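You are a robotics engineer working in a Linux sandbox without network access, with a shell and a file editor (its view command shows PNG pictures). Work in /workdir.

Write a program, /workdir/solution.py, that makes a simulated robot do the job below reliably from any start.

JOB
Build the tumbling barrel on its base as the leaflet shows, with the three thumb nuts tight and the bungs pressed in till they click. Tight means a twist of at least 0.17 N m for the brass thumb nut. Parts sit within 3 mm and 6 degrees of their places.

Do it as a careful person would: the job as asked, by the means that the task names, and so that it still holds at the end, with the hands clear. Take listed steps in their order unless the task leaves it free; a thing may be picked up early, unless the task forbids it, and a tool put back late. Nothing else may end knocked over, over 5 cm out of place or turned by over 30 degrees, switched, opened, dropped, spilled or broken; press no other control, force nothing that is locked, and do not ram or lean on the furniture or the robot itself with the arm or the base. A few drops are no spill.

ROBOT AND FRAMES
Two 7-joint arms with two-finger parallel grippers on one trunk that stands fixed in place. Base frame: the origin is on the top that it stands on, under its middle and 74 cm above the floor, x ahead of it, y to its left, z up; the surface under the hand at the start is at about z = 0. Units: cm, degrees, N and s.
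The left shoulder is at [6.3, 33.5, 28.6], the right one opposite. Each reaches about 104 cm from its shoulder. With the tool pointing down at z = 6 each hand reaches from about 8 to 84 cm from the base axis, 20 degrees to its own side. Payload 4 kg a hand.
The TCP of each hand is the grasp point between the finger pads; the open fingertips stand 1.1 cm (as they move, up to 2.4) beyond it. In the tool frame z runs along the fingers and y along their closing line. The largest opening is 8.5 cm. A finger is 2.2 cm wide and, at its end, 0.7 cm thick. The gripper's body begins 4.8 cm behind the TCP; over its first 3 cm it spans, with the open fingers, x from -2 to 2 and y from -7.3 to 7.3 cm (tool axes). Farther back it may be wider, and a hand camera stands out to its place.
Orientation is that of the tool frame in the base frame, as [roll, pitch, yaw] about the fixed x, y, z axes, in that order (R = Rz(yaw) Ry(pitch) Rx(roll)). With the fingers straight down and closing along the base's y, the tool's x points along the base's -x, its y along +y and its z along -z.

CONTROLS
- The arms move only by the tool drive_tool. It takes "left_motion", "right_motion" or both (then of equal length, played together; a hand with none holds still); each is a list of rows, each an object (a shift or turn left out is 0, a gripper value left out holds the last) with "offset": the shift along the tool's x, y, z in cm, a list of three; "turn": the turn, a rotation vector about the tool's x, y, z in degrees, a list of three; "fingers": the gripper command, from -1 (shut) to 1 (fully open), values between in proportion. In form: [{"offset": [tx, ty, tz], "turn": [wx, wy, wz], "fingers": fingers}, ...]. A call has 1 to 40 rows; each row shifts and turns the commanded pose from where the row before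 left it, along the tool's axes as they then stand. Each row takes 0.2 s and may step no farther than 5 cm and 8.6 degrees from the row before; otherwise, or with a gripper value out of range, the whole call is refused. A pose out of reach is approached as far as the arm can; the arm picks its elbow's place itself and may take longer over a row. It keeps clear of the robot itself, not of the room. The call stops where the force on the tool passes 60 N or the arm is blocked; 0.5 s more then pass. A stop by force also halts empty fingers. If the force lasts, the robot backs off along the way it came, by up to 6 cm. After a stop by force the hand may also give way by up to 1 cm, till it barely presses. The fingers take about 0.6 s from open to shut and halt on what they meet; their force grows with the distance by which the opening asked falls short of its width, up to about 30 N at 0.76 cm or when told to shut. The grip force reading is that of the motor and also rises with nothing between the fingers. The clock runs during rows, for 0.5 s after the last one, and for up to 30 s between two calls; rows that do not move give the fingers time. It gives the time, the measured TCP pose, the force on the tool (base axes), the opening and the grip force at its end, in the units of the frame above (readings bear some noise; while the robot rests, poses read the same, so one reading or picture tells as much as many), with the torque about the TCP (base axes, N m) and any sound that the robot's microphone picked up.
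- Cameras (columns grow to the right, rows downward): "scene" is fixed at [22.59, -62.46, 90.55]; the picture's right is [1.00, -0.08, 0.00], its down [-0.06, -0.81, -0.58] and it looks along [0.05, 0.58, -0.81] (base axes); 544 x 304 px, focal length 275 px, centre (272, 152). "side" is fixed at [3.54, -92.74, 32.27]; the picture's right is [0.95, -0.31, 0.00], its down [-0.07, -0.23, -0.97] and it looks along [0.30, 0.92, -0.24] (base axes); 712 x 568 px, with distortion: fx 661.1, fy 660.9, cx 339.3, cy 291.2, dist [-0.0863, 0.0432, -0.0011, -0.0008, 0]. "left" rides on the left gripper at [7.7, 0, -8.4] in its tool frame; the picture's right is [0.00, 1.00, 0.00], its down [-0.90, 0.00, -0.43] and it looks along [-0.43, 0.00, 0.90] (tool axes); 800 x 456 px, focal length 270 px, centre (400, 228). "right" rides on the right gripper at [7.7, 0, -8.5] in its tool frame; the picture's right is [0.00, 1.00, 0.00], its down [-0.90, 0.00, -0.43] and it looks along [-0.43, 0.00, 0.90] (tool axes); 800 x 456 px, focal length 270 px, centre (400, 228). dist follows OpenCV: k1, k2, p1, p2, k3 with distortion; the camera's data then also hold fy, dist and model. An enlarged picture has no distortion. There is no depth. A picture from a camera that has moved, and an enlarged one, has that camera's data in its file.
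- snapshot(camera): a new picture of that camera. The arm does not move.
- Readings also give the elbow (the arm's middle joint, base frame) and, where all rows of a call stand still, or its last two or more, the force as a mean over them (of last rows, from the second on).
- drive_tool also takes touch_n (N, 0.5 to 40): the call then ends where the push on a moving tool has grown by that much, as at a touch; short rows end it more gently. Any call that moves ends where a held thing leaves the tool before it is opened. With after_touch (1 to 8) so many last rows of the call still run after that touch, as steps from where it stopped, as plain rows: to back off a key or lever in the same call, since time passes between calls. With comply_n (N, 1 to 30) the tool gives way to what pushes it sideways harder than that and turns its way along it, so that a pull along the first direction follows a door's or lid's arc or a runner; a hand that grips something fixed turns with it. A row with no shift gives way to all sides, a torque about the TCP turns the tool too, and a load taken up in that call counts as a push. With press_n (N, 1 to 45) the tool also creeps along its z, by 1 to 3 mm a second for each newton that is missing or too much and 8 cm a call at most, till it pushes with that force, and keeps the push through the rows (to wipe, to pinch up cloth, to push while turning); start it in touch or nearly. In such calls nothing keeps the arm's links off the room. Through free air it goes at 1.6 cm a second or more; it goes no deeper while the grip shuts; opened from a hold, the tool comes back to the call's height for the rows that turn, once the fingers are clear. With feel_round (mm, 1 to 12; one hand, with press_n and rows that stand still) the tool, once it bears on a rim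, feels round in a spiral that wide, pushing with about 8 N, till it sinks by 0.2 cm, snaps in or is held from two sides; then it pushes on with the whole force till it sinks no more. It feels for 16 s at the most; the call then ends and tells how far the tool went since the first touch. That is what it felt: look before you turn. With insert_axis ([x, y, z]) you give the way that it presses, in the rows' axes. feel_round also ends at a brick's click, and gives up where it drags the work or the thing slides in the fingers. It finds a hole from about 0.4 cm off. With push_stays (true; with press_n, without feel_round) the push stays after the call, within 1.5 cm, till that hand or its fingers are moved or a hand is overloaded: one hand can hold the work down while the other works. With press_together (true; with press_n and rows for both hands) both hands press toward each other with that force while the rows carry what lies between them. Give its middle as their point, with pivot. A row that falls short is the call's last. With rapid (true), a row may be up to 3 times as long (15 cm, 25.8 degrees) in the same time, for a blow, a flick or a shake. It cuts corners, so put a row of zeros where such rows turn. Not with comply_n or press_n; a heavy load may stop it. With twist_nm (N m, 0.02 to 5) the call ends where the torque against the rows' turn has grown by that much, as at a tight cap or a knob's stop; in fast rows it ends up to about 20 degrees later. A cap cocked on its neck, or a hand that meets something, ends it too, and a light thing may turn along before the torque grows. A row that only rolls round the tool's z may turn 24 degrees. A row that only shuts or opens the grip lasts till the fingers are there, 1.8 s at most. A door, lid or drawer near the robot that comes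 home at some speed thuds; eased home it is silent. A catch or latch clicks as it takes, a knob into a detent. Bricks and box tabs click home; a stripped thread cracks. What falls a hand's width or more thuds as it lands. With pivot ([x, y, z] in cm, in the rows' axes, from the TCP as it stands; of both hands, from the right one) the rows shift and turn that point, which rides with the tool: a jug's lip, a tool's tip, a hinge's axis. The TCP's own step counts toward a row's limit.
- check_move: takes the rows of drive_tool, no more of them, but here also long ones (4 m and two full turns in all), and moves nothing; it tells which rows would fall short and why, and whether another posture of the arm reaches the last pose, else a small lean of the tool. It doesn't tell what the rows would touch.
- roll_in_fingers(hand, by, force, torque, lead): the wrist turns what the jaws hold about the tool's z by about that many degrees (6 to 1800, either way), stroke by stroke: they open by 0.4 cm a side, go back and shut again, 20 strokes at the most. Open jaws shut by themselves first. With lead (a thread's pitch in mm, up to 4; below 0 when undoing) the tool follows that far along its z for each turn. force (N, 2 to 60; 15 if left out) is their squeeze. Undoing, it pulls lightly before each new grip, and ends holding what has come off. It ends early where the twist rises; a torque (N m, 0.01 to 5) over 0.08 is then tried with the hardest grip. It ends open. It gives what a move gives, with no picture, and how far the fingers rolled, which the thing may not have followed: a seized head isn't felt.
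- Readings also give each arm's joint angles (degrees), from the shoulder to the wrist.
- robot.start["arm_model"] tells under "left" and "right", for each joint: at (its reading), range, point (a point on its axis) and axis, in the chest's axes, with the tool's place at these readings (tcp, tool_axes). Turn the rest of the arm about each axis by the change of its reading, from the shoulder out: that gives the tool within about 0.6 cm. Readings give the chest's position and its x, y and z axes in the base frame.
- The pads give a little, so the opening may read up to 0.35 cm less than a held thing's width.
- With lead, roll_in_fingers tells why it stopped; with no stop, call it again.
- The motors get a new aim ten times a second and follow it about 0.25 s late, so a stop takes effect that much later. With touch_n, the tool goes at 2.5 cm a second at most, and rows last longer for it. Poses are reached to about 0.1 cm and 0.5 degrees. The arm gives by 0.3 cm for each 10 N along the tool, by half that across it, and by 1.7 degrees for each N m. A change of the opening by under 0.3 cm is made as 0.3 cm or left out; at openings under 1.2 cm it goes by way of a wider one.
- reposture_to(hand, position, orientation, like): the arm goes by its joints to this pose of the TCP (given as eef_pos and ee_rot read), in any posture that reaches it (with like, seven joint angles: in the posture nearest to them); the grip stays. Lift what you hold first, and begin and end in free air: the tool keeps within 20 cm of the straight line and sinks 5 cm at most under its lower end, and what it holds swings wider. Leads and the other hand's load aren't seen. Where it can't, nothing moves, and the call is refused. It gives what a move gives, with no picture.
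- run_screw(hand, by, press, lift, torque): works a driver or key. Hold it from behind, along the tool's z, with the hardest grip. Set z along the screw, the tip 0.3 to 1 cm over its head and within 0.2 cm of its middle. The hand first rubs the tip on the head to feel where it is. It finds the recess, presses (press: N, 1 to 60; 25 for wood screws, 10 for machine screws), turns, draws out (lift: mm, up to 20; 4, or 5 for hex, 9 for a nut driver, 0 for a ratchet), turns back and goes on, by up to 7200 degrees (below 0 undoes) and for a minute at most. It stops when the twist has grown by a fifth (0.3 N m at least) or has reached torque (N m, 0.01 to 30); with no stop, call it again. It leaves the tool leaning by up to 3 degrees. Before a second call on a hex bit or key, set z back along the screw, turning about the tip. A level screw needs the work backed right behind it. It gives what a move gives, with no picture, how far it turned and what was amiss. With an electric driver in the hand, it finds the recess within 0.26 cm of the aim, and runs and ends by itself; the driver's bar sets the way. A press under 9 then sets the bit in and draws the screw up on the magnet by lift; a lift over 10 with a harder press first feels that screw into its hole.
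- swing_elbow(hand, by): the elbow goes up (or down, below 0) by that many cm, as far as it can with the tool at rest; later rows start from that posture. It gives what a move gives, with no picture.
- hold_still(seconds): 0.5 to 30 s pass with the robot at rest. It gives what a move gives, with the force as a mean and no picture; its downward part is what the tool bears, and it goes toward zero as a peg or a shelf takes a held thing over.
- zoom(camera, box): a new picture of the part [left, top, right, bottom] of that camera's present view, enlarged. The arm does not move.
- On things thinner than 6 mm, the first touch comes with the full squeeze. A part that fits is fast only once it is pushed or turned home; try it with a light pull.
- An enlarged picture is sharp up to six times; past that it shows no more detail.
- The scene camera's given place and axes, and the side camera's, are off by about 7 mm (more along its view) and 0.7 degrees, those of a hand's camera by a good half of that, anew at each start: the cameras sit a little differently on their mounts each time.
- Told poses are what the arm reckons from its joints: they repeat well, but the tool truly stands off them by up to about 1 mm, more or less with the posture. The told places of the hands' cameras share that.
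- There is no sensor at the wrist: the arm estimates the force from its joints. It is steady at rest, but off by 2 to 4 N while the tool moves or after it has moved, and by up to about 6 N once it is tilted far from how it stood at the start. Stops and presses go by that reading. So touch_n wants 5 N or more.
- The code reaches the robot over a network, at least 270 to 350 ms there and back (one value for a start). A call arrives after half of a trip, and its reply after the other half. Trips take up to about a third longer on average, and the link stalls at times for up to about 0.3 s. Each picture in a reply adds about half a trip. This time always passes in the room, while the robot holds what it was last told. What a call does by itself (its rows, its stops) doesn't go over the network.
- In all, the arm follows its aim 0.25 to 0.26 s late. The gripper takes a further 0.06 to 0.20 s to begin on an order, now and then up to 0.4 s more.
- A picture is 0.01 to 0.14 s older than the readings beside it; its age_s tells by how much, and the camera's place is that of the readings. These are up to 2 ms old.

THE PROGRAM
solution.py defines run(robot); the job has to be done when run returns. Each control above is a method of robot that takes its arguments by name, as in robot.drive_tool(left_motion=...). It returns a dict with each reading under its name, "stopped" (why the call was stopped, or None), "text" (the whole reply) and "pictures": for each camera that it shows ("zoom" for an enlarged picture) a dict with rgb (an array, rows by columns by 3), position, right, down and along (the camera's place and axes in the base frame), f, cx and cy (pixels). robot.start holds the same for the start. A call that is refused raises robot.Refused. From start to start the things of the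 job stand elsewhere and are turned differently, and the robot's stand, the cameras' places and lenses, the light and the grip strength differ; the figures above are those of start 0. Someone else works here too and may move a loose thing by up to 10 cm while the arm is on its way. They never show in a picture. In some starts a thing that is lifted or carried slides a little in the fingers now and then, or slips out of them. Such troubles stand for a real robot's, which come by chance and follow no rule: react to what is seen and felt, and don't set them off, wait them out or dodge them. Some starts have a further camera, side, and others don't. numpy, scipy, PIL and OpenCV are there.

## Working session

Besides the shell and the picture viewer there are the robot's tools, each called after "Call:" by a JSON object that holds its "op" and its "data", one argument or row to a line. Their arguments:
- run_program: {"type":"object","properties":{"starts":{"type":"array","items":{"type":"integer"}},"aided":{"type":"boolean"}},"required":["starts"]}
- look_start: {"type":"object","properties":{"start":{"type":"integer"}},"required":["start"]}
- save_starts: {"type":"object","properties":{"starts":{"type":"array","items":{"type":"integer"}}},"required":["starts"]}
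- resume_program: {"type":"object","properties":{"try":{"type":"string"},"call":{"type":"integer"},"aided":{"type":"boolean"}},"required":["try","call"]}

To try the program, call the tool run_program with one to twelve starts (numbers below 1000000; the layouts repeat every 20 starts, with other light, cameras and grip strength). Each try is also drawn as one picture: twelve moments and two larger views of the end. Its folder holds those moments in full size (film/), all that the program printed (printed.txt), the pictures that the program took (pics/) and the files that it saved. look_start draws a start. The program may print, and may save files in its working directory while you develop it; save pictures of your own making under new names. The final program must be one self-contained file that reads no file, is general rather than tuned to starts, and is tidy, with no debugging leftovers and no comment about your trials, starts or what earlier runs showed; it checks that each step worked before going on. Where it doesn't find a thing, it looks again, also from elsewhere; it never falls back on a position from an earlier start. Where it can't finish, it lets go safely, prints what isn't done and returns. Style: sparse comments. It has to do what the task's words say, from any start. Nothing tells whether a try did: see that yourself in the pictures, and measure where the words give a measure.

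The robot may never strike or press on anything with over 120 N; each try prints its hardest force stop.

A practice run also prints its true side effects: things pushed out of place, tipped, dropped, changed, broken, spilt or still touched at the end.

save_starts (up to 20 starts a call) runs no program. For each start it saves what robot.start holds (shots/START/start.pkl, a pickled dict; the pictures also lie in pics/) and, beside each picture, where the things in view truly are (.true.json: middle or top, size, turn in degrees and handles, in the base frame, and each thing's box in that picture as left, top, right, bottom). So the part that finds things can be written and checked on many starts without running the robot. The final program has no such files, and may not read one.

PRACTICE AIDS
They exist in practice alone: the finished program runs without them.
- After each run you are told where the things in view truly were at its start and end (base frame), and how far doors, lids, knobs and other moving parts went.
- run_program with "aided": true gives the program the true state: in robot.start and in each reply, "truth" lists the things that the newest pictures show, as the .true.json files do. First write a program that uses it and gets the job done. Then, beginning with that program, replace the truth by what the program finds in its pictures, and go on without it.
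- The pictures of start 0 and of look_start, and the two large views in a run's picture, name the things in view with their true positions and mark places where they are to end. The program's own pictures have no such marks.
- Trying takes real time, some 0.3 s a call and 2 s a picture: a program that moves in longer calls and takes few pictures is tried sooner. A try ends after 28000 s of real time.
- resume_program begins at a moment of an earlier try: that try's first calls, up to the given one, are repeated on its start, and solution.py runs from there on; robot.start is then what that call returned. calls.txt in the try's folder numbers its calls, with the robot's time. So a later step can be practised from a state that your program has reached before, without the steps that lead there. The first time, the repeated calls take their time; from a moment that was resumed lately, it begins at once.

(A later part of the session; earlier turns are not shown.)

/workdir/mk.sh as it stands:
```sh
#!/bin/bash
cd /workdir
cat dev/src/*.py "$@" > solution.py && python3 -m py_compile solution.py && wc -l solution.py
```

```bash
cd /workdir && cat dev/mock.py; cat dev/data.py; cat dev/show.py; cat dev/ed.py
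```

```text
"""Offline stand-in for the robot: exact kinematics, flat-shaded pictures, crude contact. For logic checks only."""
import sys, os, pickle, glob, json, time, types, numpy as np, cv2
sys.path.insert(0, '/workdir/dev')
from data import LAY, trueB
from scipy.spatial.transform import Rotation
def load(*extra):
    src = ''.join(open(f).read() for f in sorted(glob.glob('/workdir/dev/src/*.py')) + list(extra))
    path = '/workdir/tmp/_mock%d.py' % os.getpid(); open(path, 'w').write(src)
    m = types.ModuleType('m'); exec(compile(src, path, 'exec'), m.__dict__); return m
COL = dict(axle=(170, 170, 175), vane=(45, 70, 140), stave=(190, 140, 90), tube=(160, 160, 165), plate=(80, 125, 85), nut=(170, 130, 25), bung=(235, 105, 35),
           base=(25, 25, 25), rack=(105, 115, 125), leaflet=(215, 205, 190), fittings=(110, 120, 130), column=(200, 200, 200), finger=(35, 35, 35))
class Mock:
    class Refused(Exception): pass
    def __init__(self, S, n, loose):
        self.S, self.start = S, pickle.load(open(f'/workdir/shots/{n % 20}/start.pkl', 'rb'))
        self.A = {h: S.Arm(self, h) for h in ('left', 'right')}
        self.T = {h: a.T for h, a in self.A.items()}; self.op = dict(left=8.52, right=8.52); self.held = dict(left=None, right=None)
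        self.q = {h: a.q for h, a in self.A.items()}
        B = S.shift(*trueB(n)); self.base = S.Thing(S.BASE, B); K = B @ S.shift(0, 18)
        self.fixed = [self.base, S.Thing(S.RACK, K), S.Thing(S.LEAFLET, pickle.load(open('/workdir/dev/leaflet.pkl', 'rb'))[n % 20]), S.Thing(S.FITTINGS, B)]
        self.parts = [S.Thing(k, K @ T) for k, T in S.STOCK] + [S.Thing(k, B @ S.shift(x, y, .4 * (8 < x < 13.7 and -39 < y < -11.5)) @ S.rz(17 * x)) for k, x, y in loose]
        self.clock, self.rolled, self.hook, self.rng = 0, 0, None, np.random.default_rng(n)
        self.err = {h: S.shift(*self.rng.normal(0, .2, 3)) @ S.turn(self.rng.normal(0, .3, 3)) for h in self.A}
        self.worst = []
        self.start = dict(self.start, pictures={h: dict(self.start['pictures'][h], rgb=self.rng.normal(99, 1, (456, 800, 3))) for h in self.A})
    def reply(self, **more):
        r = dict(clock=self.clock, stopped=None, text='')
        for h, T in self.T.items():
            q = self.A[h].joints(T); self.q[h] = self.q[h] if q is None else q
            r.update({h + '_eef_pos': T[:3, 3].tolist(), h + '_ee_rot': Rotation.from_matrix(T[:3, :3]).as_euler('xyz', degrees=True).tolist(), h + '_joint angles': self.q[h].tolist(),
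                      h + '_opening': self.op[h], h + '_ft_force': [0, 0, 0]})
        r['truth'] = [dict(name=p.kind.name, centre=p.at().round(2).tolist(), tilt=round(self.S.lean(p.T))) for p in self.parts]
        r.update(more); return r
    def floor(self, p):
        S = self.S; l = S.apply(S.inverse(self.base.T), p.T[:3, 3])
        for k, places in S.STEPS:
            for P in places:
                if k is p.kind and S.norm(P[:2, 3] - l[:2]) < .5: return P[2, 3] + (.55 if k is S.NUT else .3 if k is S.BUNG and not getattr(p, 'snapped', 0) else 0)
        return 0
    def drive_tool(self, left_motion=None, right_motion=None, touch_n=None, press_n=None, feel_round=None, insert_axis=None):
        S = self.S; h = 'left' if left_motion else 'right'; rows = left_motion or right_motion
        assert 1 <= len(rows) <= 40
        for row in rows:
            assert S.norm(row['offset']) <= 5 and S.norm(row['turn']) <= 8.6
            self.clock += .2
            T = self.T[h] @ S.shift(*row['offset']) @ S.turn(row['turn'])
            if self.A[h].joints(T) is None or self.A[h].joints(T)[3] > 147: return self.reply(text='out of reach')
            p = self.held[h]
            if p:
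                P = T @ S.inverse(self.T[h]) @ p.T; low = S.apply(P, p.kind.corners)[:, 2].min() - self.floor(S.Thing(p.kind, P))
                if press_n and p.kind is not S.BUNG: return self.reply()
                if press_n: p.snapped = 1; p.T = S.raised(p.T, 10.9); return self.reply(heard='snap')
                if low < -.04 and P[2, 3] < p.T[2, 3] - 1e-6:
                    up = S.shift(z=-low); self.T[h], p.T = up @ T, up @ P
                    return self.reply(stopped='touch', text='as far along as the tool got')
                p.T = P
                if self.hook and self.hook(self, h, p):
                    self.T[h] = T; self.held[h] = None; self.op[h] = 0; return self.reply(stopped='the held thing left the tool', text='the held thing left the tool', heard='thud')
            self.T[h] = T
            pts = S.apply(T, S.hand_points(self.op[h]))
            for t in self.fixed + self.parts:
                if t is not p and t.kind is not S.NUT and t.distance(pts) < -.05: self.worst.append((round(self.clock), t.kind.name, round(t.distance(pts), 2)))
            if 'fingers' in row:
                want = (row['fingers'] + 1) * 4.26; self.held[h] = None
                if want < self.op[h]:
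                    for t in self.parts:
                        line = S.apply(T, [[x, y, z] for x in (-.8, -.4, 0, .4, .8) for z in S.tip(max(self.op[h] - 1.1, 0)) - np.array([.05, .25, .6, 1.2, 1.9]) for y in np.arange(-self.op[h] / 2, self.op[h] / 2, .02)])
                        loc = S.apply(S.inverse(t.T), line); inside = np.any([s.beyond(loc).max(1) < 0 for s in t.kind.solids], 0)
                        if inside.any():
                            y = S.apply(S.inverse(T), line[inside])[:, 1]
                            if np.ptp(y) > want: want = np.ptp(y); self.held[h] = t; t.T = S.shift(*(-(y.max() + y.min()) / 2 * T[:3, 1])) @ t.T; break
                elif p and self.floor(p) == 0: self.settle(p)
                self.op[h] = float(round(want, 2))
        return self.reply()
    def settle(self, p):
        S = self.S
        if S.lean(p.T) < (3 if p.kind.height > 5 else 60): p.T = S.shift(*p.T[:2, 3]) @ S.rz(S.heading(p.T[:, 0]))
        p.T = S.shift(z=-p.corners()[:, 2].min()) @ p.T
    def reposture_to(self, hand, **k): return self.reply()
    def roll_in_fingers(self, hand, by, **k):
        S = self.S; p = self.held[hand] or self.nut; self.nut = p; self.held[hand] = None; self.op[hand] = 3.7; self.clock += by / 14
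        drop = min(by / 3600, p.T[2, 3] - 11.6); p.T = S.shift(z=-drop) @ p.T; self.T[hand] = S.shift(z=-drop) @ self.T[hand] @ S.rz(150)
        return self.reply(text='the twist at the wrist rose to the torque asked for' if p.T[2, 3] < 11.601 else '')
    def hold_still(self, seconds): return self.reply()
    def snapshot(self, camera): return self.reply(pictures={camera: self.render(camera, [0, 0, 800, 456])})
    def zoom(self, camera, box): return self.reply(pictures={'zoom': self.render(camera, box)})
    def render(self, h, box):
        S = self.S; told = self.T[h] @ S.MOUNT; C = told @ self.err[h]; k = 800 / (box[2] - box[0]); f = S.FOCAL * k; c = (S.CENTRE - box[:2]) * k
        u, v = np.meshgrid((np.arange(800) + .5 - c[0]) / f, (np.arange(456) + .5 - c[1]) / f); u, v = u.astype(np.float32), v.astype(np.float32)
        im = np.zeros((456, 800, 3), np.float32); inv = np.zeros((456, 800), np.float32); W = S.inverse(C)
        def face(P, col):
            P = S.apply(W, P); n = np.cross(P[1] - P[0], P[2] - P[0]); d = n @ P[0]
            if d >= 0: return
            Q = []
            for a, b in zip(P, np.roll(P, -1, 0)):
                if a[2] > 1: Q.append(a)
                if (a[2] > 1) != (b[2] > 1): Q.append(a + (b - a) * (1 - a[2]) / (b[2] - a[2]))
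            if len(Q) < 3: return
            Q = np.array(Q); px = c - .5 + f * Q[:, :2] / Q[:, 2:]
            x0, y0 = np.clip(px.min(0), 0, [800, 456]).astype(int); x1, y1 = np.clip(px.max(0) + 2, 0, [800, 456]).astype(int)
            if x1 <= x0 or y1 <= y0: return
            X, Y = np.arange(x0, x1, dtype=np.float32)[None], np.arange(y0, y1, dtype=np.float32)[:, None]; m = np.ones((y1 - y0, x1 - x0), bool)
            for a, b in zip(px, np.roll(px, -1, 0)): m &= (b[0] - a[0]) * (Y - a[1]) - (b[1] - a[1]) * (X - a[0]) <= 0
            z = (n[0] * u[y0:y1, x0:x1] + n[1] * v[y0:y1, x0:x1] + n[2]) / d; m &= z > inv[y0:y1, x0:x1]
            inv[y0:y1, x0:x1][m] = z[m]; nw = C[:3, :3] @ n / S.norm(n)
            im[y0:y1, x0:x1][m] = np.array(col) * (.68 + .3 * nw[2] + .17 * nw[0] + .1 * nw[1])
        face(np.array([[-10, -150, 0], [80, -150, 0], [80, 100, 0], [-10, 100, 0.]]), (200, 150, 100))
        for t in self.fixed + self.parts + S.fingers(self.T[h], self.op[h]):
            for i, s in enumerate(t.kind.solids):
                col = (230, 230, 230) if t.kind is S.BASE and (i == 0 or s.high > 5) else COL[t.kind.name]
                lo, hi = np.split(S.apply(t.T, s.corners), 2)
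                if S.norm(lo[0] - lo[1]) < 1e-9: continue
                face(hi, col); face(lo[::-1], col)
                for j in range(len(lo)): face(np.array([lo[j - 1], lo[j], hi[j], hi[j - 1]]), col)
            if t.kind is S.LEAFLET:
                for h0 in (9.8, 18.8): face(S.apply(t.T, [(h0 + d) * S.unit(60) + .01 * S.unit(150) + [0, 0, z] for d, z in ((0, -21), (0, 21), (.15, 21), (.15, -21))]), (60, 60, 60))
            holes = {'plate': [(r, 1.6, d * S.unit(a)) for a in S.THIRDS for r, d in ((.45, 8.5), (1.05, 3.6))], 'nut': [(.4, 1.5, 0)]}.get(t.kind.name, [])
            for r, z, at in holes: face(S.apply(t.T, [at + r * S.unit(a) + [0, 0, z + .005] for a in range(0, 360, 15)]), (30, 30, 30))
        im = cv2.GaussianBlur(im, (0, 0), .7) + self.rng.normal(0, 1.5, im.shape).astype(np.float32)
        return dict(rgb=np.clip(im, 0, 255).astype(np.uint8), position=told[:3, 3].tolist(), right=told[:3, 0].tolist(), down=told[:3, 1].tolist(), along=told[:3, 2].tolist(), f=f, cx=c[0], cy=c[1])
LOOSE = pickle.load(open('/workdir/dev/loose.pkl', 'rb'))
for n, more in {2: ' b20,-42', 9: ' p-14,-26', 14: ' n6,-28', 16: ' n-12.3,-41.1', 18: ' n12,-28 p-14,-26'}.items(): LOOSE[n] += more
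def make(S, n):
    return Mock(S, n, [({'n': S.NUT, 'b': S.BUNG, 'p': S.PLATE}[w[0]], *map(float, w[1:].split(','))) for w in LOOSE.get(n % 20, LOOSE[0]).split()])
def workdir(name):
    d = '/workdir/runs/mock_%s' % name; os.makedirs(d, exist_ok=True); os.chdir(d)
    for f in glob.glob('*'): os.remove(f)
def dropper(which):
    """Lets the first part of each kind named fall when it is 9 cm from where it was taken; it lands flat nearby."""
    first, done = {}, set()
    def hook(r, h, p):
        S = r.S; first.setdefault(id(p), p.at())
        if p.kind.name not in which or p.kind.name in done or S.norm((p.at() - first[id(p)])[:2]) < 9: return False
        done.add(p.kind.name); c = p.at(); rng = r.rng
        for k in range(500):
            tilt = {'nut': rng.choice([90, 180]), 'bung': rng.choice([111, 60]), 'plate': 0}.get(p.kind.name, rng.choice([90, -90]))
            T = S.shift(*(c[:2] + rng.normal(0, 3 + k / 30, 2))) @ S.rz(rng.uniform(0, 360)) @ S.rx(tilt) @ S.shift(z=-p.kind.height / 2)
            p.T = S.shift(z=-S.apply(T, p.kind.corners)[:, 2].min()) @ T
            pts = S.apply(p.T, p.kind.edges[:, :3])
            if all(t.distance(pts) > .5 for t in r.fixed + r.parts if t is not p): break
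        S._log('DROPPED', p.kind.name, p.at(), p.T[:3, 2]); return True
    return hook
if __name__ == '__main__':
    n = int(sys.argv[1]); workdir(n); S = load('/workdir/dev/dbg.py'); r = make(S, n); t = time.time(); r.hook = dropper(sys.argv[2:])
    S.run(r); print(n, 'clock %.0f real %.0f' % (r.clock, time.time() - t), r.worst[:10])
import pickle,glob,sys,numpy as np,cv2
sys.path.insert(0,'/workdir')
np.set_printoptions(suppress=True,precision=2,linewidth=200)
def recs(run):
    out=[]
    with open(glob.glob('/workdir/runs/'+run)[0]+'/views.pkl','rb') as f:
        while True:
            try: d=pickle.load(f)
            except EOFError: break
            d['rgb']=cv2.imdecode(d['png'],1)[:,:,::-1].copy(); out.append(d)
    return out
def module(*names):
    import types
    src=''.join(open(f).read() for f in sorted(glob.glob('/workdir/dev/src/*.py')))
    open('/workdir/tmp/_mod.py','w').write(src)
    m=types.ModuleType('m'); exec(compile(src,'/workdir/tmp/_mod.py','exec'),m.__dict__); return m
class Rb: pass
def arms(S,n=0):
    r=Rb(); r.start=pickle.load(open(f'/workdir/shots/{n%20}/start.pkl','rb'))
    return {h:S.Arm(r,h) for h in ('left','right')}
def view(S,A,d):
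    a=A[d['hand']]; a.opening=d['opening']; v=S.View(a,d); v.rec=d; return v
def grid(ims,cols,out,scale=1):
    ims=[cv2.resize(np.clip(i,0,255).astype(np.uint8),None,fx=scale,fy=scale,interpolation=cv2.INTER_AREA if scale<1 else cv2.INTER_CUBIC) for i in ims]
    h=max(i.shape[0] for i in ims); w=max(i.shape[1] for i in ims)
    M=np.zeros(((len(ims)+cols-1)//cols*h,cols*w,3),np.uint8)
    for k,i in enumerate(ims): M[k//cols*h:k//cols*h+i.shape[0],k%cols*w:k%cols*w+i.shape[1]]=i if i.ndim==3 else i[...,None]
    cv2.imwrite('/workdir/tmp/'+out,M[:,:,::-1])
LAY={0:(0,0),1:(5,-30),2:(0,-65),3:(0,-10),4:(0,-25),5:(5,0),6:(5,-10),7:(5,-20),8:(0,-10),9:(0,-25),10:(5,-5),11:(5,0),12:(5,-10),13:(5,10),14:(5,-20),15:(5,-10),16:(-5,-10),17:(5,-10),18:(0,-25),19:(5,-10)}
def trueB(n): return np.array([31.5+LAY[n%20][0],LAY[n%20][1],0.])
def draw(v,things,others=(),col=(0,255,0),im=None):
    im=np.clip(v.rgb,0,255).astype(np.uint8).copy() if im is None else im
    for t in things:
        p,d=v.outline(t,[o for o in others if o is not t])
        for x,y in v.project(p@t.T[:3,:3].T+t.T[:3,3]): cv2.circle(im,(int(x*16),int(y*16)),20,col,-1,cv2.LINE_AA,4)
    return im
def kinds(S): return {k.name:k for k in vars(S).values() if isinstance(k,S.Kind)}
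def things(S,l):
    K=kinds(S); K['mast']=K['shoulder']=K['column']; K['fittings']=K['strip']; return [S.Thing(K[n],T) for n,T in l]
def job_at(S,n,rec):
    r=Rb(); r.start=pickle.load(open(f'/workdir/shots/{n%20}/start.pkl','rb')); J=S.Job(r)
    for k in ('fixed','built','loose'): setattr(J,k,things(S,rec['world'][k]))
    J.base=J.built[0]; J.rack=next(t for t in J.fixed if t.kind is S.RACK); J.station=J.rack.T@S.shift(y=-18); J.arm=next(a for a in J.arms if a.name==rec['hand'])
    J.able=[a for a in J.arms if S.apart(J.base.T,S.shift(*a.shoulder))<74]
    J.arm.T=J.arm.aim=rec['T']; J.arm.error=rec['error']; J.arm.wood=rec['wood']; J.arm.opening=rec['opening']; J.arm.q=J.arm.joints(rec['T'])
    return J
def fits(run):
    out=[]
    with open(glob.glob('/workdir/runs/'+run)[0]+'/fits.pkl','rb') as f:
        while True:
            try: out.append(pickle.load(f))
            except EOFError: return out
"""show.py run out cols scale call... : the views of these calls with the best fits drawn"""
import sys; sys.path.insert(0,'/workdir/dev')
from data import *
run,out,cols,scale=sys.argv[1:5]; calls=[int(c) for c in sys.argv[5:] if c.isdigit()]; raw='raw' in sys.argv
S=module(); n=int(run.split('start')[1].split('_')[0]) if 'start' in run else int(run.split('_')[1]); A=arms(S,n); R={d['call']:d for d in recs(run) if d['call'] in calls}; F=fits(run); K=kinds(S); ims=[]
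for c in calls:
    d=R[c]; v=view(S,A,d); A[d['hand']].error=d['error']; im=d['rgb'].copy(); best={}
    for f in F:
        if c in f['calls'] and f['share']>best.get(f['kind'],{'share':-1})['share']: best[f['kind']]=f
    if not raw:
        for f,col in zip(best.values(),[(0,255,0),(255,0,255),(0,255,255),(255,255,0),(255,0,0)]*3):
            t=S.Thing(K[f['kind']],f['T']); im=draw(v,[t],things(S,f['others']),col,im)
    cv2.putText(im,str(c),(5,25),0,0.8,(255,255,255),2); ims.append(im)
grid(ims,int(cols),out,float(scale))
def sub(path, pairs):
    s=open('/workdir/'+path).read()
    for a,b in pairs:
        assert s.count(a)==1,(path,a,s.count(a))
        s=s.replace(a,b)
    open('/workdir/'+path,'w').write(s)
```

```bash
cd /workdir && sed -i "s/S.FITTINGS/S.STRIP/; s/fittings=(110, 120, 130)/strip=(110, 120, 130)/" dev/mock.py && (OMP_NUM_THREADS=1 timeout 560 python3 dev/mock.py 4 > tmp/m4.txt 2>&1 & OMP_NUM_THREADS=1 timeout 560 python3 dev/mock.py 2 > tmp/m2.txt 2>&1; wait); tail -5 tmp/m4.txt tmp/m2.txt
```

```text
tail: option used in invalid context -- 5
```

```bash
cd /workdir && cat tmp/m4.txt tmp/m2.txt; grep -c . runs/mock_4/log.txt runs/mock_2/log.txt
```

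```text
[ WARN:0@0.855] global loadsave.cpp:1617 imencodeWithMetadata Unsupported depth image for selected encoder is fallbacked to CV_8U.
The barrel is built.
4 clock 1007 real 149 []
[ WARN:0@0.864] global loadsave.cpp:1617 imencodeWithMetadata Unsupported depth image for selected encoder is fallbacked to CV_8U.
The barrel is built.
2 clock 1011 real 158 []
runs/mock_4/log.txt:733
runs/mock_2/log.txt:795
```

```bash
cd /workdir && ./mk.sh dev/dbg.py && cp -r dev/src bak/src5
```

```text
1655 solution.py
```

Call:
{"op": "run_program", "data": {
  "starts": [101,102,104,109,118,116,113,105],
  "aided": true
}}

```text
start 101: the program ran to its end; ended at 1691 s after 566 calls; force stops 0; side effects: none; picture: runs/033_start101/film.png
truly, at the start (base frame, cm): wooden stave middle [26.5, -12.0, 5.6], turned -90.0 degrees; wooden stave middle [30.5, -12.0, 5.6], turned -90.0 degrees; wooden stave middle [34.5, -12.0, 5.6], turned -90.0 degrees; wooden stave middle [38.5, -12.0, 5.6], turned -90.0 degrees; wooden stave middle [42.5, -12.0, 5.6], turned -90.0 degrees; wooden stave middle [46.5, -12.0, 5.6], turned -90.0 degrees; blue vane middle [26.5, -2.5, 5.5], turned -90.0 degrees; blue vane middle [31.0, -2.5, 5.5], turned -90.0 degrees; blue vane middle [35.5, -2.5, 5.5], turned -90.0 degrees; six-sided axle middle [44.0, -2.5, 7.6], turned -90.0 degrees; spacer tube middle [29.5, 4.4, 5.6], turned -90.0 degrees; spacer tube middle [36.5, 4.4, 5.6], turned -90.0 degrees; spacer tube middle [43.5, 4.4, 5.6], turned -90.0 degrees; green end plate middle [22.4, -56.4, 1.9], turned -65.0 degrees; brass thumb nut middle [39.7, -68.5, 0.8], turned 93.0 degrees; orange bung middle [61.4, -57.0, 1.2], turned 146.0 degrees
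truly, at the end (base frame, cm): wooden stave middle [39.2, -34.8, 5.8], turned -150.0 degrees; wooden stave middle [33.6, -34.8, 5.8], turned 150.0 degrees; wooden stave middle [30.8, -29.9, 5.8], turned 90.0 degrees; wooden stave middle [33.7, -25.1, 5.8], turned 29.0 degrees; wooden stave middle [39.3, -25.2, 5.8], turned -30.0 degrees; wooden stave middle [42.0, -30.0, 5.8], turned -90.0 degrees; blue vane middle [36.4, -33.2, 5.7], turned 90.0 degrees; blue vane middle [33.7, -28.4, 5.7], turned 150.0 degrees; blue vane middle [39.2, -28.4, 5.7], turned -150.0 degrees; six-sided axle middle [36.4, -30.0, 7.8], turned -120.0 degrees; spacer tube middle [43.8, -34.3, 5.8], turned -180.0 degrees; spacer tube middle [29.1, -34.2, 5.8], turned -105.0 degrees; spacer tube middle [36.5, -21.4, 5.8], turned -45.0 degrees; green end plate middle [36.4, -30.1, 11.9], turned -90.0 degrees; brass thumb nut middle [29.1, -34.2, 12.4], turned -178.0 degrees; orange bung middle [39.5, -31.9, 12.1], turned -166.0 degrees
bung: it has moved
The barrel is built.

start 102: the program ran to its end; ended at 1715 s after 571 calls; force stops 0; side effects: none; picture: runs/033_start102/film.png
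truly, at the start (base frame, cm): wooden stave middle [21.5, -47.0, 5.6], turned -90.0 degrees; wooden stave middle [25.5, -47.0, 5.6], turned -90.0 degrees; wooden stave middle [29.5, -47.0, 5.6], turned -90.0 degrees; wooden stave middle [33.5, -47.0, 5.6], turned -90.0 degrees; wooden stave middle [37.5, -47.0, 5.6], turned -90.0 degrees; wooden stave middle [41.5, -47.0, 5.6], turned -90.0 degrees; blue vane middle [21.5, -37.5, 5.5], turned -90.0 degrees; blue vane middle [26.0, -37.5, 5.5], turned -90.0 degrees; blue vane middle [30.5, -37.5, 5.5], turned -90.0 degrees; six-sided axle middle [39.0, -37.5, 7.6], turned -90.0 degrees; spacer tube middle [24.5, -30.6, 5.6], turned -90.0 degrees; spacer tube middle [31.5, -30.6, 5.6], turned -90.0 degrees; spacer tube middle [38.5, -30.6, 5.6], turned -90.0 degrees; green end plate middle [10.8, -92.5, 1.9], turned -129.0 degrees; brass thumb nut middle [29.5, -89.3, 0.8], turned -61.0 degrees; orange bung middle [45.8, -92.9, 1.2], turned -83.0 degrees
truly, at the end (base frame, cm): wooden stave middle [37.0, -65.1, 5.8], turned -91.0 degrees; wooden stave middle [34.2, -69.9, 5.8], turned -151.0 degrees; wooden stave middle [28.5, -69.8, 5.8], turned 149.0 degrees; wooden stave middle [25.8, -65.0, 5.8], turned 89.0 degrees; wooden stave middle [28.6, -60.2, 5.8], turned 30.0 degrees; wooden stave middle [34.2, -60.2, 5.8], turned -31.0 degrees; blue vane middle [34.2, -63.5, 5.7], turned 30.0 degrees; blue vane middle [28.6, -63.4, 5.7], turned 150.0 degrees; blue vane middle [31.4, -68.3, 5.7], turned -91.0 degrees; six-sided axle middle [31.4, -65.0, 7.8], turned 119.0 degrees; spacer tube middle [31.4, -56.6, 5.8], turned -15.0 degrees; spacer tube middle [38.7, -69.3, 5.8], turned -45.0 degrees; spacer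 tube middle [24.0, -69.3, 5.8], turned -166.0 degrees; green end plate middle [31.4, -65.1, 11.9], turned -90.0 degrees; brass thumb nut middle [24.0, -69.2, 12.4], turned -8.0 degrees; orange bung middle [28.2, -66.9, 12.1], turned 160.0 degrees
The barrel is built.

start 104: the program ran to its end; ended at 2841 s after 1065 calls; force stops 0; side effects: none; picture: runs/033_start104/film.png
truly, at the start (base frame, cm): wooden stave middle [21.5, -7.0, 5.6], turned -90.0 degrees; wooden stave middle [25.5, -7.0, 5.6], turned -90.0 degrees; wooden stave middle [29.5, -7.0, 5.6], turned -90.0 degrees; wooden stave middle [33.5, -7.0, 5.6], turned -90.0 degrees; wooden stave middle [37.5, -7.0, 5.6], turned -90.0 degrees; wooden stave middle [41.5, -7.0, 5.6], turned -90.0 degrees; blue vane middle [21.5, 2.5, 5.5], turned -90.0 degrees; blue vane middle [26.0, 2.5, 5.5], turned -90.0 degrees; blue vane middle [30.5, 2.5, 5.5], turned -90.0 degrees; six-sided axle middle [39.0, 2.5, 7.6], turned -90.0 degrees; spacer tube middle [24.5, 9.4, 5.6], turned -90.0 degrees; spacer tube middle [31.5, 9.4, 5.6], turned -90.0 degrees; spacer tube middle [38.5, 9.4, 5.6], turned -90.0 degrees; green end plate middle [16.9, -52.2, 1.9], turned 20.0 degrees; brass thumb nut middle [32.9, -58.7, 0.8], turned 126.0 degrees; orange bung middle [60.2, -65.8, 1.2], turned 62.0 degrees
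truly, at the end (base frame, cm): wooden stave middle [34.2, -29.8, 5.8], turned -150.0 degrees; wooden stave middle [28.7, -29.8, 5.8], turned 149.0 degrees; wooden stave middle [25.9, -24.9, 5.8], turned 90.0 degrees; wooden stave middle [28.7, -20.1, 5.8], turned 30.0 degrees; wooden stave middle [34.3, -20.1, 5.8], turned -30.0 degrees; wooden stave middle [37.1, -24.9, 5.8], turned -90.0 degrees; blue vane middle [31.5, -28.1, 5.7], turned 90.0 degrees; blue vane middle [28.7, -23.3, 5.7], turned -30.0 degrees; blue vane middle [34.3, -23.4, 5.7], turned -150.0 degrees; six-sided axle middle [31.5, -25.0, 7.8], turned 180.0 degrees; spacer tube middle [38.8, -29.2, 5.8], turned -179.0 degrees; spacer tube middle [24.2, -29.2, 5.8], turned -120.0 degrees; spacer tube middle [31.5, -16.4, 5.8], turned -60.0 degrees; green end plate middle [31.5, -25.0, 11.9], turned 150.0 degrees; brass thumb nut middle [59.4, -59.0, 0.8], turned -155.0 degrees; orange bung middle [23.3, -75.1, 1.2], turned -148.0 degrees
nut: it has moved
Stopped: a nut could not be mounted. Not mounted: nut, nut, bung, bung, bung.

start 109: the program ran to its end; ended at 1650 s after 519 calls; force stops 0; side effects: none; picture: runs/033_start109/film.png
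truly, at the start (base frame, cm): wooden stave middle [21.5, -7.0, 5.6], turned -90.0 degrees; wooden stave middle [25.5, -7.0, 5.6], turned -90.0 degrees; wooden stave middle [29.5, -7.0, 5.6], turned -90.0 degrees; wooden stave middle [33.5, -7.0, 5.6], turned -90.0 degrees; wooden stave middle [37.5, -7.0, 5.6], turned -90.0 degrees; wooden stave middle [41.5, -7.0, 5.6], turned -90.0 degrees; blue vane middle [21.5, 2.5, 5.5], turned -90.0 degrees; blue vane middle [26.0, 2.5, 5.5], turned -90.0 degrees; blue vane middle [30.5, 2.5, 5.5], turned -90.0 degrees; six-sided axle middle [39.0, 2.5, 7.6], turned -90.0 degrees; spacer tube middle [24.5, 9.4, 5.6], turned -90.0 degrees; spacer tube middle [31.5, 9.4, 5.6], turned -90.0 degrees; spacer tube middle [38.5, 9.4, 5.6], turned -90.0 degrees; green end plate middle [15.6, -52.0, 1.9], turned 63.0 degrees; brass thumb nut middle [35.6, -47.7, 0.8], turned 175.0 degrees; orange bung middle [58.1, -60.5, 1.2], turned 1.0 degrees
truly, at the end (base frame, cm): wooden stave middle [34.0, -29.8, 5.8], turned -152.0 degrees; wooden stave middle [28.4, -29.6, 5.8], turned 148.0 degrees; wooden stave middle [25.7, -24.7, 5.8], turned 88.0 degrees; wooden stave middle [28.7, -20.0, 5.8], turned 28.0 degrees; wooden stave middle [34.2, -20.1, 5.8], turned -32.0 degrees; wooden stave middle [36.9, -25.0, 5.8], turned -92.0 degrees; blue vane middle [31.3, -28.1, 5.7], turned 88.0 degrees; blue vane middle [28.6, -23.2, 5.7], turned -31.0 degrees; blue vane middle [34.2, -23.3, 5.7], turned 28.0 degrees; six-sided axle middle [31.3, -24.9, 7.8], turned -121.0 degrees; spacer tube middle [38.6, -29.3, 5.8], turned 178.0 degrees; spacer tube middle [23.9, -28.9, 5.8], turned -122.0 degrees; spacer tube middle [31.5, -16.4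, 5.8], turned -46.0 degrees; green end plate middle [31.4, -24.8, 11.9], turned 148.0 degrees; brass thumb nut middle [38.6, -29.3, 12.4], turned -22.0 degrees; orange bung middle [31.5, -21.2, 12.1], turned 98.0 degrees
The barrel is built.

start 118: the program ran to its end; ended at 1801 s after 585 calls; force stops 0; side effects: none; picture: runs/033_start118/film.png
truly, at the start (base frame, cm): wooden stave middle [21.5, -7.0, 5.6], turned -90.0 degrees; wooden stave middle [25.5, -7.0, 5.6], turned -90.0 degrees; wooden stave middle [29.5, -7.0, 5.6], turned -90.0 degrees; wooden stave middle [33.5, -7.0, 5.6], turned -90.0 degrees; wooden stave middle [37.5, -7.0, 5.6], turned -90.0 degrees; wooden stave middle [41.5, -7.0, 5.6], turned -90.0 degrees; blue vane middle [21.5, 2.5, 5.5], turned -90.0 degrees; blue vane middle [26.0, 2.5, 5.5], turned -90.0 degrees; blue vane middle [30.5, 2.5, 5.5], turned -90.0 degrees; six-sided axle middle [39.0, 2.5, 7.6], turned -90.0 degrees; spacer tube middle [24.5, 9.4, 5.6], turned -90.0 degrees; spacer tube middle [31.5, 9.4, 5.6], turned -90.0 degrees; spacer tube middle [38.5, 9.4, 5.6], turned -90.0 degrees; green end plate middle [14.6, -51.5, 1.9], turned -176.0 degrees; brass thumb nut middle [12.2, -27.9, 0.8], turned 161.0 degrees; orange bung middle [51.0, -57.4, 1.2], turned -148.0 degrees
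truly, at the end (base frame, cm): wooden stave middle [34.0, -30.0, 5.8], turned -151.0 degrees; wooden stave middle [28.5, -29.8, 5.8], turned 148.0 degrees; wooden stave middle [25.8, -24.9, 5.8], turned 88.0 degrees; wooden stave middle [28.8, -20.1, 5.8], turned 28.0 degrees; wooden stave middle [34.4, -20.3, 5.8], turned -32.0 degrees; wooden stave middle [37.1, -25.2, 5.8], turned -91.0 degrees; blue vane middle [31.4, -28.2, 5.7], turned 88.0 degrees; blue vane middle [28.8, -23.4, 5.7], turned -31.0 degrees; blue vane middle [34.3, -23.5, 5.7], turned 29.0 degrees; six-sided axle middle [31.4, -25.0, 7.8], turned -121.0 degrees; spacer tube middle [38.7, -29.5, 5.8], turned 178.0 degrees; spacer tube middle [24.0, -29.2, 5.8], turned -122.0 degrees; spacer tube middle [31.7, -16.6, 5.8], turned -47.0 degrees; green end plate middle [31.5, -25.0, 11.9], turned -91.0 degrees; brass thumb nut middle [24.0, -29.1, 12.4], turned -165.0 degrees; orange bung middle [31.6, -21.4, 12.1], turned -114.0 degrees
nut: it has moved
The barrel is built.

start 116: the program ran to its end; ended at 1691 s after 545 calls; force stops 0; side effects: none; picture: runs/033_start116/film.png
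truly, at the start (base frame, cm): wooden stave middle [16.5, 8.0, 5.6], turned -90.0 degrees; wooden stave middle [20.5, 8.0, 5.6], turned -90.0 degrees; wooden stave middle [24.5, 8.0, 5.6], turned -90.0 degrees; wooden stave middle [28.5, 8.0, 5.6], turned -90.0 degrees; wooden stave middle [32.5, 8.0, 5.6], turned -90.0 degrees; wooden stave middle [36.5, 8.0, 5.6], turned -90.0 degrees; blue vane middle [16.5, 17.5, 5.5], turned -90.0 degrees; blue vane middle [21.0, 17.5, 5.5], turned -90.0 degrees; blue vane middle [25.5, 17.5, 5.5], turned -90.0 degrees; six-sided axle middle [34.0, 17.5, 7.6], turned -90.0 degrees; spacer tube middle [19.5, 24.4, 5.6], turned -90.0 degrees; spacer tube middle [26.5, 24.4, 5.6], turned -90.0 degrees; spacer tube middle [33.5, 24.4, 5.6], turned -90.0 degrees; green end plate middle [21.6, -31.3, 1.9], turned -90.0 degrees; brass thumb nut middle [14.2, -51.1, 0.8], turned 116.0 degrees; orange bung middle [39.7, -20.3, 1.2], turned 79.0 degrees
truly, at the end (base frame, cm): wooden stave middle [29.4, -14.9, 5.8], turned -150.0 degrees; wooden stave middle [23.9, -14.9, 5.8], turned 150.0 degrees; wooden stave middle [21.0, -10.1, 5.8], turned 90.0 degrees; wooden stave middle [23.8, -5.3, 5.8], turned 30.0 degrees; wooden stave middle [29.4, -5.2, 5.8], turned -30.0 degrees; wooden stave middle [32.2, -10.1, 5.8], turned -90.0 degrees; blue vane middle [23.8, -8.5, 5.7], turned 150.0 degrees; blue vane middle [26.6, -13.3, 5.7], turned -90.0 degrees; blue vane middle [29.4, -8.5, 5.7], turned 30.0 degrees; six-sided axle middle [26.6, -10.1, 7.8], turned -60.0 degrees; spacer tube middle [19.2, -14.3, 5.8], turned 165.0 degrees; spacer tube middle [26.6, -1.6, 5.8], turned 0.0 degrees; spacer tube middle [33.9, -14.3, 5.8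], turned -105.0 degrees; green end plate middle [26.6, -10.2, 11.9], turned 30.0 degrees; brass thumb nut middle [33.9, -14.3, 12.4], turned -115.0 degrees; orange bung middle [26.6, -6.6, 12.1], turned -154.0 degrees
The barrel is built.

start 113: the program ran to its end; ended at 1610 s after 513 calls; force stops 0; side effects: none; picture: runs/033_start113/film.png
truly, at the start (base frame, cm): wooden stave middle [26.5, 28.0, 5.6], turned -90.0 degrees; wooden stave middle [30.5, 28.0, 5.6], turned -90.0 degrees; wooden stave middle [34.5, 28.0, 5.6], turned -90.0 degrees; wooden stave middle [38.5, 28.0, 5.6], turned -90.0 degrees; wooden stave middle [42.5, 28.0, 5.6], turned -90.0 degrees; wooden stave middle [46.5, 28.0, 5.6], turned -90.0 degrees; blue vane middle [26.5, 37.5, 5.5], turned -90.0 degrees; blue vane middle [31.0, 37.5, 5.5], turned -90.0 degrees; blue vane middle [35.5, 37.5, 5.5], turned -90.0 degrees; six-sided axle middle [44.0, 37.5, 7.6], turned -90.0 degrees; spacer tube middle [29.5, 44.4, 5.6], turned -90.0 degrees; spacer tube middle [36.5, 44.4, 5.6], turned -90.0 degrees; spacer tube middle [43.5, 44.4, 5.6], turned -90.0 degrees; green end plate middle [16.7, -14.8, 1.9], turned -78.0 degrees; brass thumb nut middle [49.5, 18.8, 0.8], turned 78.0 degrees; orange bung middle [38.1, -18.0, 1.2], turned -27.0 degrees
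truly, at the end (base frame, cm): wooden stave middle [42.0, 9.9, 5.8], turned -90.0 degrees; wooden stave middle [39.1, 5.1, 5.8], turned -150.0 degrees; wooden stave middle [33.6, 5.2, 5.8], turned 150.0 degrees; wooden stave middle [30.8, 10.0, 5.8], turned 90.0 degrees; wooden stave middle [33.7, 14.8, 5.8], turned 30.0 degrees; wooden stave middle [39.3, 14.8, 5.8], turned -30.0 degrees; blue vane middle [39.2, 11.6, 5.7], turned -150.0 degrees; blue vane middle [36.4, 6.8, 5.7], turned 90.0 degrees; blue vane middle [33.6, 11.6, 5.7], turned 150.0 degrees; six-sided axle middle [36.4, 10.0, 7.8], turned -120.0 degrees; spacer tube middle [43.8, 5.7, 5.8], turned -76.0 degrees; spacer tube middle [29.0, 5.8, 5.8], turned -75.0 degrees; spacer tube middle [36.5, 18.5, 5.8], turned 165.0 degrees; green end plate middle [36.3, 10.0, 11.9], turned 30.0 degrees; brass thumb nut middle [36.5, 18.5, 12.4], turned 71.0 degrees; orange bung middle [36.3, 13.6, 12.1], turned -4.0 degrees
nut: it has moved
The barrel is built.

start 105: the program ran to its end; ended at 1637 s after 524 calls; force stops 0; side effects: none; picture: runs/033_start105/film.png
truly, at the start (base frame, cm): wooden stave middle [26.5, 18.0, 5.6], turned -90.0 degrees; wooden stave middle [30.5, 18.0, 5.6], turned -90.0 degrees; wooden stave middle [34.5, 18.0, 5.6], turned -90.0 degrees; wooden stave middle [38.5, 18.0, 5.6], turned -90.0 degrees; wooden stave middle [42.5, 18.0, 5.6], turned -90.0 degrees; wooden stave middle [46.5, 18.0, 5.6], turned -90.0 degrees; blue vane middle [26.5, 27.5, 5.5], turned -90.0 degrees; blue vane middle [31.0, 27.5, 5.5], turned -90.0 degrees; blue vane middle [35.5, 27.5, 5.5], turned -90.0 degrees; six-sided axle middle [44.0, 27.5, 7.6],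 turned -90.0 degrees; spacer tube middle [29.5, 34.4, 5.6], turned -90.0 degrees; spacer tube middle [36.5, 34.4, 5.6], turned -90.0 degrees; spacer tube middle [43.5, 34.4, 5.6], turned -90.0 degrees; green end plate middle [27.0, -23.6, 1.9], turned 176.0 degrees; brass thumb nut middle [63.0, -27.1, 0.8], turned 7.0 degrees; orange bung middle [49.7, 1.0, 1.2], turned -91.0 degrees
truly, at the end (base frame, cm): wooden stave middle [39.3, -4.9, 5.8], turned -149.0 degrees; wooden stave middle [33.6, -5.1, 5.8], turned 150.0 degrees; wooden stave middle [30.8, -0.2, 5.8], turned 91.0 degrees; wooden stave middle [33.6, 4.7, 5.8], turned 30.0 degrees; wooden stave middle [39.2, 4.7, 5.8], turned -30.0 degrees; wooden stave middle [42.0, -0.1, 5.8], turned -89.0 degrees; blue vane middle [39.2, 1.4, 5.7], turned 31.0 degrees; blue vane middle [36.5, -3.4, 5.7], turned -89.0 degrees; blue vane middle [33.6, 1.4, 5.7], turned -30.0 degrees; six-sided axle middle [36.4, -0.2, 7.8], turned -180.0 degrees; spacer tube middle [29.1, -4.5, 5.8], turned 135.0 degrees; spacer tube middle [43.8, -4.4, 5.8], turned -120.0 degrees; spacer tube middle [36.4, 8.3, 5.8], turned -180.0 degrees; green end plate middle [36.5, -0.2, 11.9], turned 150.0 degrees; brass thumb nut middle [36.4, 8.3, 12.4], turned -157.0 degrees; orange bung middle [39.6, -2.0, 12.1], turned 146.0 degrees
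The barrel is built.
```

```bash
cd /workdir && grep -v '^  #' runs/033_start104/log.txt | awk '/===== mount nut/{f=1} f' | cut -c1-220 | head -90
```

```text
===== mount nut [ 0.   8.5 11.6] yaw 90.0 lean 0.0 cpu 77
> examine nut [ 52.57 -58.19  -0.  ] yaw 0.0 lean 0.0 cpu 78
    best [334, 336] examine nut 0.76 [0.76 0.52 0.53 0.38 0.42] [ 52.64 -57.97  -0.11] yaw -0.3 lean 1.7 moved [ 0.07  0.21 -0.11] 
  -> examine True cpu 79
> take nut [ 52.64 -57.97  -0.11] yaw -165.0 lean 1.7 right [-0.   -0.    2.93] yaw 120.0 lean 180.0   cpu 79
    best [339] take nut 0.75 [0.75 0.73] [ 52.63 -57.96  -0.11] yaw -165.0 lean 1.7 moved [-0.01  0.02  0.  ] 
    best [341] take nut 0.68 [0.68 0.76] [ 52.64 -57.98  -0.1 ] yaw -164.9 lean 1.7 moved [ 0.   -0.02  0.01] 
> insert [ 0.   8.5 11.6] yaw 90.0 lean 0.0 cpu 80
    best [345] watch nut 0.64 [0.64 0.64 0.66] [ 31.51 -16.5   18.41] yaw -0.2 lean 0.4 moved [-0.    0.01 -0.  ] 
    fit [345] watch rod 0.51 [ 31.43 -16.57   0.  ] yaw -0.1 lean 0.2 moved [-0.09 -0.08  0.  ] 
  watch off [0.08 0.07 6.84] rot [-0.05  0.28 -0.11]
    best [347] watch nut 0.63 [0.63 0.64 0.66] [ 31.47 -16.51  15.42] yaw -0.3 lean 0.3 moved [-0.    0.01 -0.  ] 
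    fit [347] watch rod 0.54 [ 31.45 -16.55   0.  ] yaw -0.1 lean 0.2 moved [-0.08 -0.05  0.  ] 
  watch off [0.02 0.04 3.85] rot [ 0.21 -0.41 -0.16]
    best [349] watch nut 0.63 [0.63 0.64 0.65] [ 31.4  -16.56  12.95] yaw 0.2 lean 0.5 moved [-0.  0. -0.] 
  watch off [-0.05 -0.01  1.38] rot [-0.09  0.28  0.35]
> fasten [ 0.   8.5 11.6] yaw -0.0 lean 0.0 cpu 83
> check nut [ 0.   8.5 11.6] yaw -0.0 lean 0.0 cpu 83
    fit [362] check nut 0.76 [ 31.51 -16.47  11.57] yaw -0.1 lean 0.2 moved [-0.01  0.02  0.  ] 
===== mount nut [-7.36 -4.25 11.6 ] yaw -150.0 lean 0.0 cpu 83
> examine nut [ 44.05 -59.43  -0.  ] yaw 0.0 lean 0.0 cpu 83
    best [366, 368] examine nut 0.73 [0.73 0.7  0.75 0.42 0.41] [ 44.06 -58.93   0.3 ] yaw -0.6 lean 1.9 moved [0.01 0.49 0.3 ] 
  -> examine True cpu 85
> restage nut [ 44.06 -58.93   0.3 ] yaw 154.8 lean 1.9 [ 24.14 -29.23  11.62] yaw -150.1 lean 0.2 cpu 85
  -> restage False cpu 93
> examine nut [ 32.58 -58.72   0.  ] yaw 0.0 lean 0.0 cpu 93
    best [372, 374] examine nut 0.74 [0.74 0.74 0.75 0.38 0.44] [ 32.91 -58.7   -0.05] yaw 0.0 lean 0.0 moved [ 0.33  0.02 -0.05] ERR [ 0.01  0.   -0.1 ] tilt 0
  -> examine True cpu 95
> restage nut [ 32.91 -58.7   -0.05] yaw -143.5 lean 0.0 [ 24.14 -29.23  11.62] yaw -150.1 lean 0.2 cpu 95
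  -> restage False cpu 103
> restage nut [ 32.91 -58.7   -0.05] yaw -143.5 lean 0.0 cpu 104
> take nut [ 32.91 -58.7   -0.05] yaw -143.5 lean 0.0 right [0.   0.   2.58] yaw 180.0 lean 180.0   cpu 105
    best [377] take nut 0.78 [0.78 0.77] [ 32.92 -58.69  -0.04] yaw -143.5 lean 0.0 moved [0.01 0.01 0.  ] ERR [ 0.02  0.01 -0.09] tilt 0
    best [379] take nut 0.80 [0.8  0.81] [ 32.92 -58.71  -0.04] yaw -143.4 lean 0.0 moved [-0.   -0.02  0.  ] ERR [ 0.02 -0.01 -0.09] tilt 0
> put_down  cpu 105
    best [383] put_down nut 0.72 [0.72 0.71 0.76 0.76] [ 19.39 -71.18   4.03] yaw 120.2 lean 0.4 moved [-0.01  0.    0.  ] ERR [-0.   -0.07 -0.02] tilt 1
    best [385] put_down nut 0.75 [0.75 0.75 0.77 0.73] [ 19.35 -71.05   0.8 ] yaw 119.9 lean 0.2 moved [-0.01  0.    0.  ] ERR [-0.05 -0.05 -0.05] tilt 1
  -> restage True cpu 106
> examine nut [ 19.45 -70.92  -0.05] yaw 119.9 lean 0.3 cpu 107
    best [393, 395] examine nut 0.73 [0.75 0.73 0.75 0.41 0.45] [ 19.39 -70.99  -0.07] yaw 0.0 lean 0.0 moved [-0.06 -0.07 -0.01] ERR [-0.01  0.01 -0.12] tilt 0
  -> examine True cpu 108
> restage nut [ 19.39 -70.99  -0.07] yaw 10.8 lean 0.0 [ 24.14 -29.23  11.62] yaw -150.1 lean 0.2 cpu 108
  -> restage False cpu 115
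> examine nut [ 44.06 -58.93   0.3 ] yaw 154.8 lean 1.9 cpu 115
    best [398, 400] examine nut 0.75 [0.75 0.63 0.61 0.39 0.4 ] [ 44.08 -58.92   0.33] yaw 155.3 lean 2.4 moved [0.01 0.01 0.03] 
    best [398, 400] examine nut 0.50 [0.41 0.48 0.48 0.49 0.43 0.43 0.5  0.42] [ 44.14 -59.11   0.54] yaw 0.5 lean 11.3 moved [-0.17 -0.35 -0.64] 
    best [398, 400, 402] examine nut 0.71 [0.71 0.59 0.55 0.4  0.39] [ 44.06 -58.92   0.34] yaw 156.3 lean 1.7 moved [-0.01  0.02  0.04] 
  -> examine True cpu 125
> restage nut [ 44.06 -58.92   0.34] yaw 119.0 lean 1.7 [ 24.14 -29.23  11.62] yaw -150.1 lean 0.2 cpu 125
  -> restage False cpu 132
> restage bung [ 31.52 -68.65   0.  ] yaw 0.0 lean 0.0 cpu 132
> take bung [ 31.52 -68.65   0.  ] yaw 0.0 lean 0.0 right [0.   0.   2.57] yaw -120.0 lean 180.0   cpu 133
    best [405] take bung 0.76 [0.76 0.77] [ 31.51 -69.    -0.01] yaw 0.0 lean 0.0 moved [-0.   -0.35 -0.01] 
    best [407] take bung 0.71 [0.71 0.71] [ 31.5  -69.02  -0.02] yaw 0.0 lean 0.1 moved [-0.01 -0.01 -0.01] 
> put_down  cpu 134
    best [411] put_down bung 0.65 [0.65 0.66 0.69 0.7 ] [ 51.37 -66.99   3.99] yaw 30.0 lean 0.3 moved [ 0.  0. -0.] 
    best [413] put_down bung 0.67 [0.67 0.68 0.71 0.72] [ 51.32 -67.15   0.71] yaw 30.0 lean 0.3 moved [ 0.    0.01 -0.01] 
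  -> restage True cpu 135
> examine nut [ 19.39 -70.99  -0.07] yaw 10.8 lean 0.0 cpu 135
    best [419, 421] examine nut 0.78 [0.78 0.76 0.76 0.42 0.45] [ 19.39 -71.02  -0.07] yaw 12.1 lean 0.9 moved [ 0.01 -0.03 -0.01] ERR [ 0.   -0.02 -0.12] tilt 0
  -> examine True cpu 136
> restage nut [ 19.39 -71.02  -0.07] yaw 44.2 lean 0.9 [ 24.14 -29.23  11.62] yaw -150.1 lean 0.2 cpu 137
  -> restage False cpu 144
> examine nut [ 44.06 -58.92   0.34] yaw 119.0 lean 1.7 cpu 144
    best [424, 426] examine nut 0.75 [0.75 0.68 0.66 0.41 0.42] [ 44.07 -58.92   0.32] yaw 118.9 lean 2.5 moved [ 0.02 -0.   -0.02] 
    best [424, 426] examine nut 0.49 [0.43 0.48 0.49 0.49 0.43 0.44 0.45 0.45] [ 43.95 -58.59   0.74] yaw -0.9 lean 11.9 moved [-0.34  0.18 -0.44] 
    best [424, 426, 428] examine nut 0.69 [0.69 0.62 0.59 0.41 0.4 ] [ 44.05 -58.9    0.31] yaw 119.4 lean 1.2 moved [-0.    0.02 -0.02] 
  -> examine True cpu 152
> restage nut [ 44.05 -58.9    0.31] yaw 153.9 lean 1.2 [ 24.14 -29.23  11.62] yaw -150.1 lean 0.2 cpu 152
  -> restage False cpu 159
> restage nut [ 44.05 -58.9    0.31] yaw 153.9 lean 1.2 cpu 160
> take nut [ 44.05 -58.9    0.31] yaw 153.9 lean 1.2 right [-0.01  0.    3.46] yaw -150.0 lean 180.0   cpu 161
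    best [431] take nut 0.73 [0.73 0.76] [ 44.04 -58.9    0.32] yaw 153.9 lean 1.1 moved [-0.02  0.    0.  ] 
    best [433] take nut 0.74 [0.74 0.79] [ 44.04 -58.89   0.32] yaw 153.9 lean 1.1 moved [0.01 0.01 0.  ] 
> put_down  cpu 162
    best [437] put_down nut 0.69 [0.69 0.69 0.73 0.71] [ 35.36 -74.99   3.93] yaw 30.1 lean 0.2 moved [-0.01 -0.   -0.  ] 
    best [439] put_down nut 0.68 [0.68 0.68 0.68 0.67] [ 35.29 -75.09   0.84] yaw 29.6 lean 0.4 moved [-0.01  0.    0.  ] 
  -> restage True cpu 163
> examine nut [ 35.36 -74.99  -0.06] yaw 30.2 lean 0.1 cpu 163
    best [445, 447] examine nut 0.75 [0.75 0.72 0.74 0.4  0.44] [ 35.34 -75.02  -0.12] yaw 29.9 lean 1.7 moved [-0.01 -0.03 -0.06] 
  -> examine True cpu 164
> restage nut [ 35.34 -75.02  -0.12] yaw 59.9 lean 1.7 [ 24.14 -29.23  11.62] yaw -150.1 lean 0.2 cpu 164
  -> restage False cpu 168
> examine nut [ 19.39 -71.02  -0.07] yaw 44.2 lean 0.9 cpu 168
    best [450, 452] examine nut 0.76 [0.77 0.76 0.76 0.43 0.46] [ 19.42 -71.    -0.06] yaw 0.0 lean 0.0 moved [0.03 0.03 0.01] ERR [ 0.02  0.   -0.11] tilt 0
  -> examine True cpu 170
> restage nut [ 19.42 -71.    -0.06] yaw 21.0 lean 0.0 [ 24.14 -29.23  11.62] yaw -150.1 lean 0.2 cpu 170
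  -> restage False cpu 175
> restage nut [ 19.42 -71.    -0.06] yaw 21.0 lean 0.0 cpu 176
> take nut [ 19.42 -71.    -0.06] yaw 21.0 lean 0.0 right [0.   0.   2.58] yaw -15.0 lean 180.0   cpu 176
```

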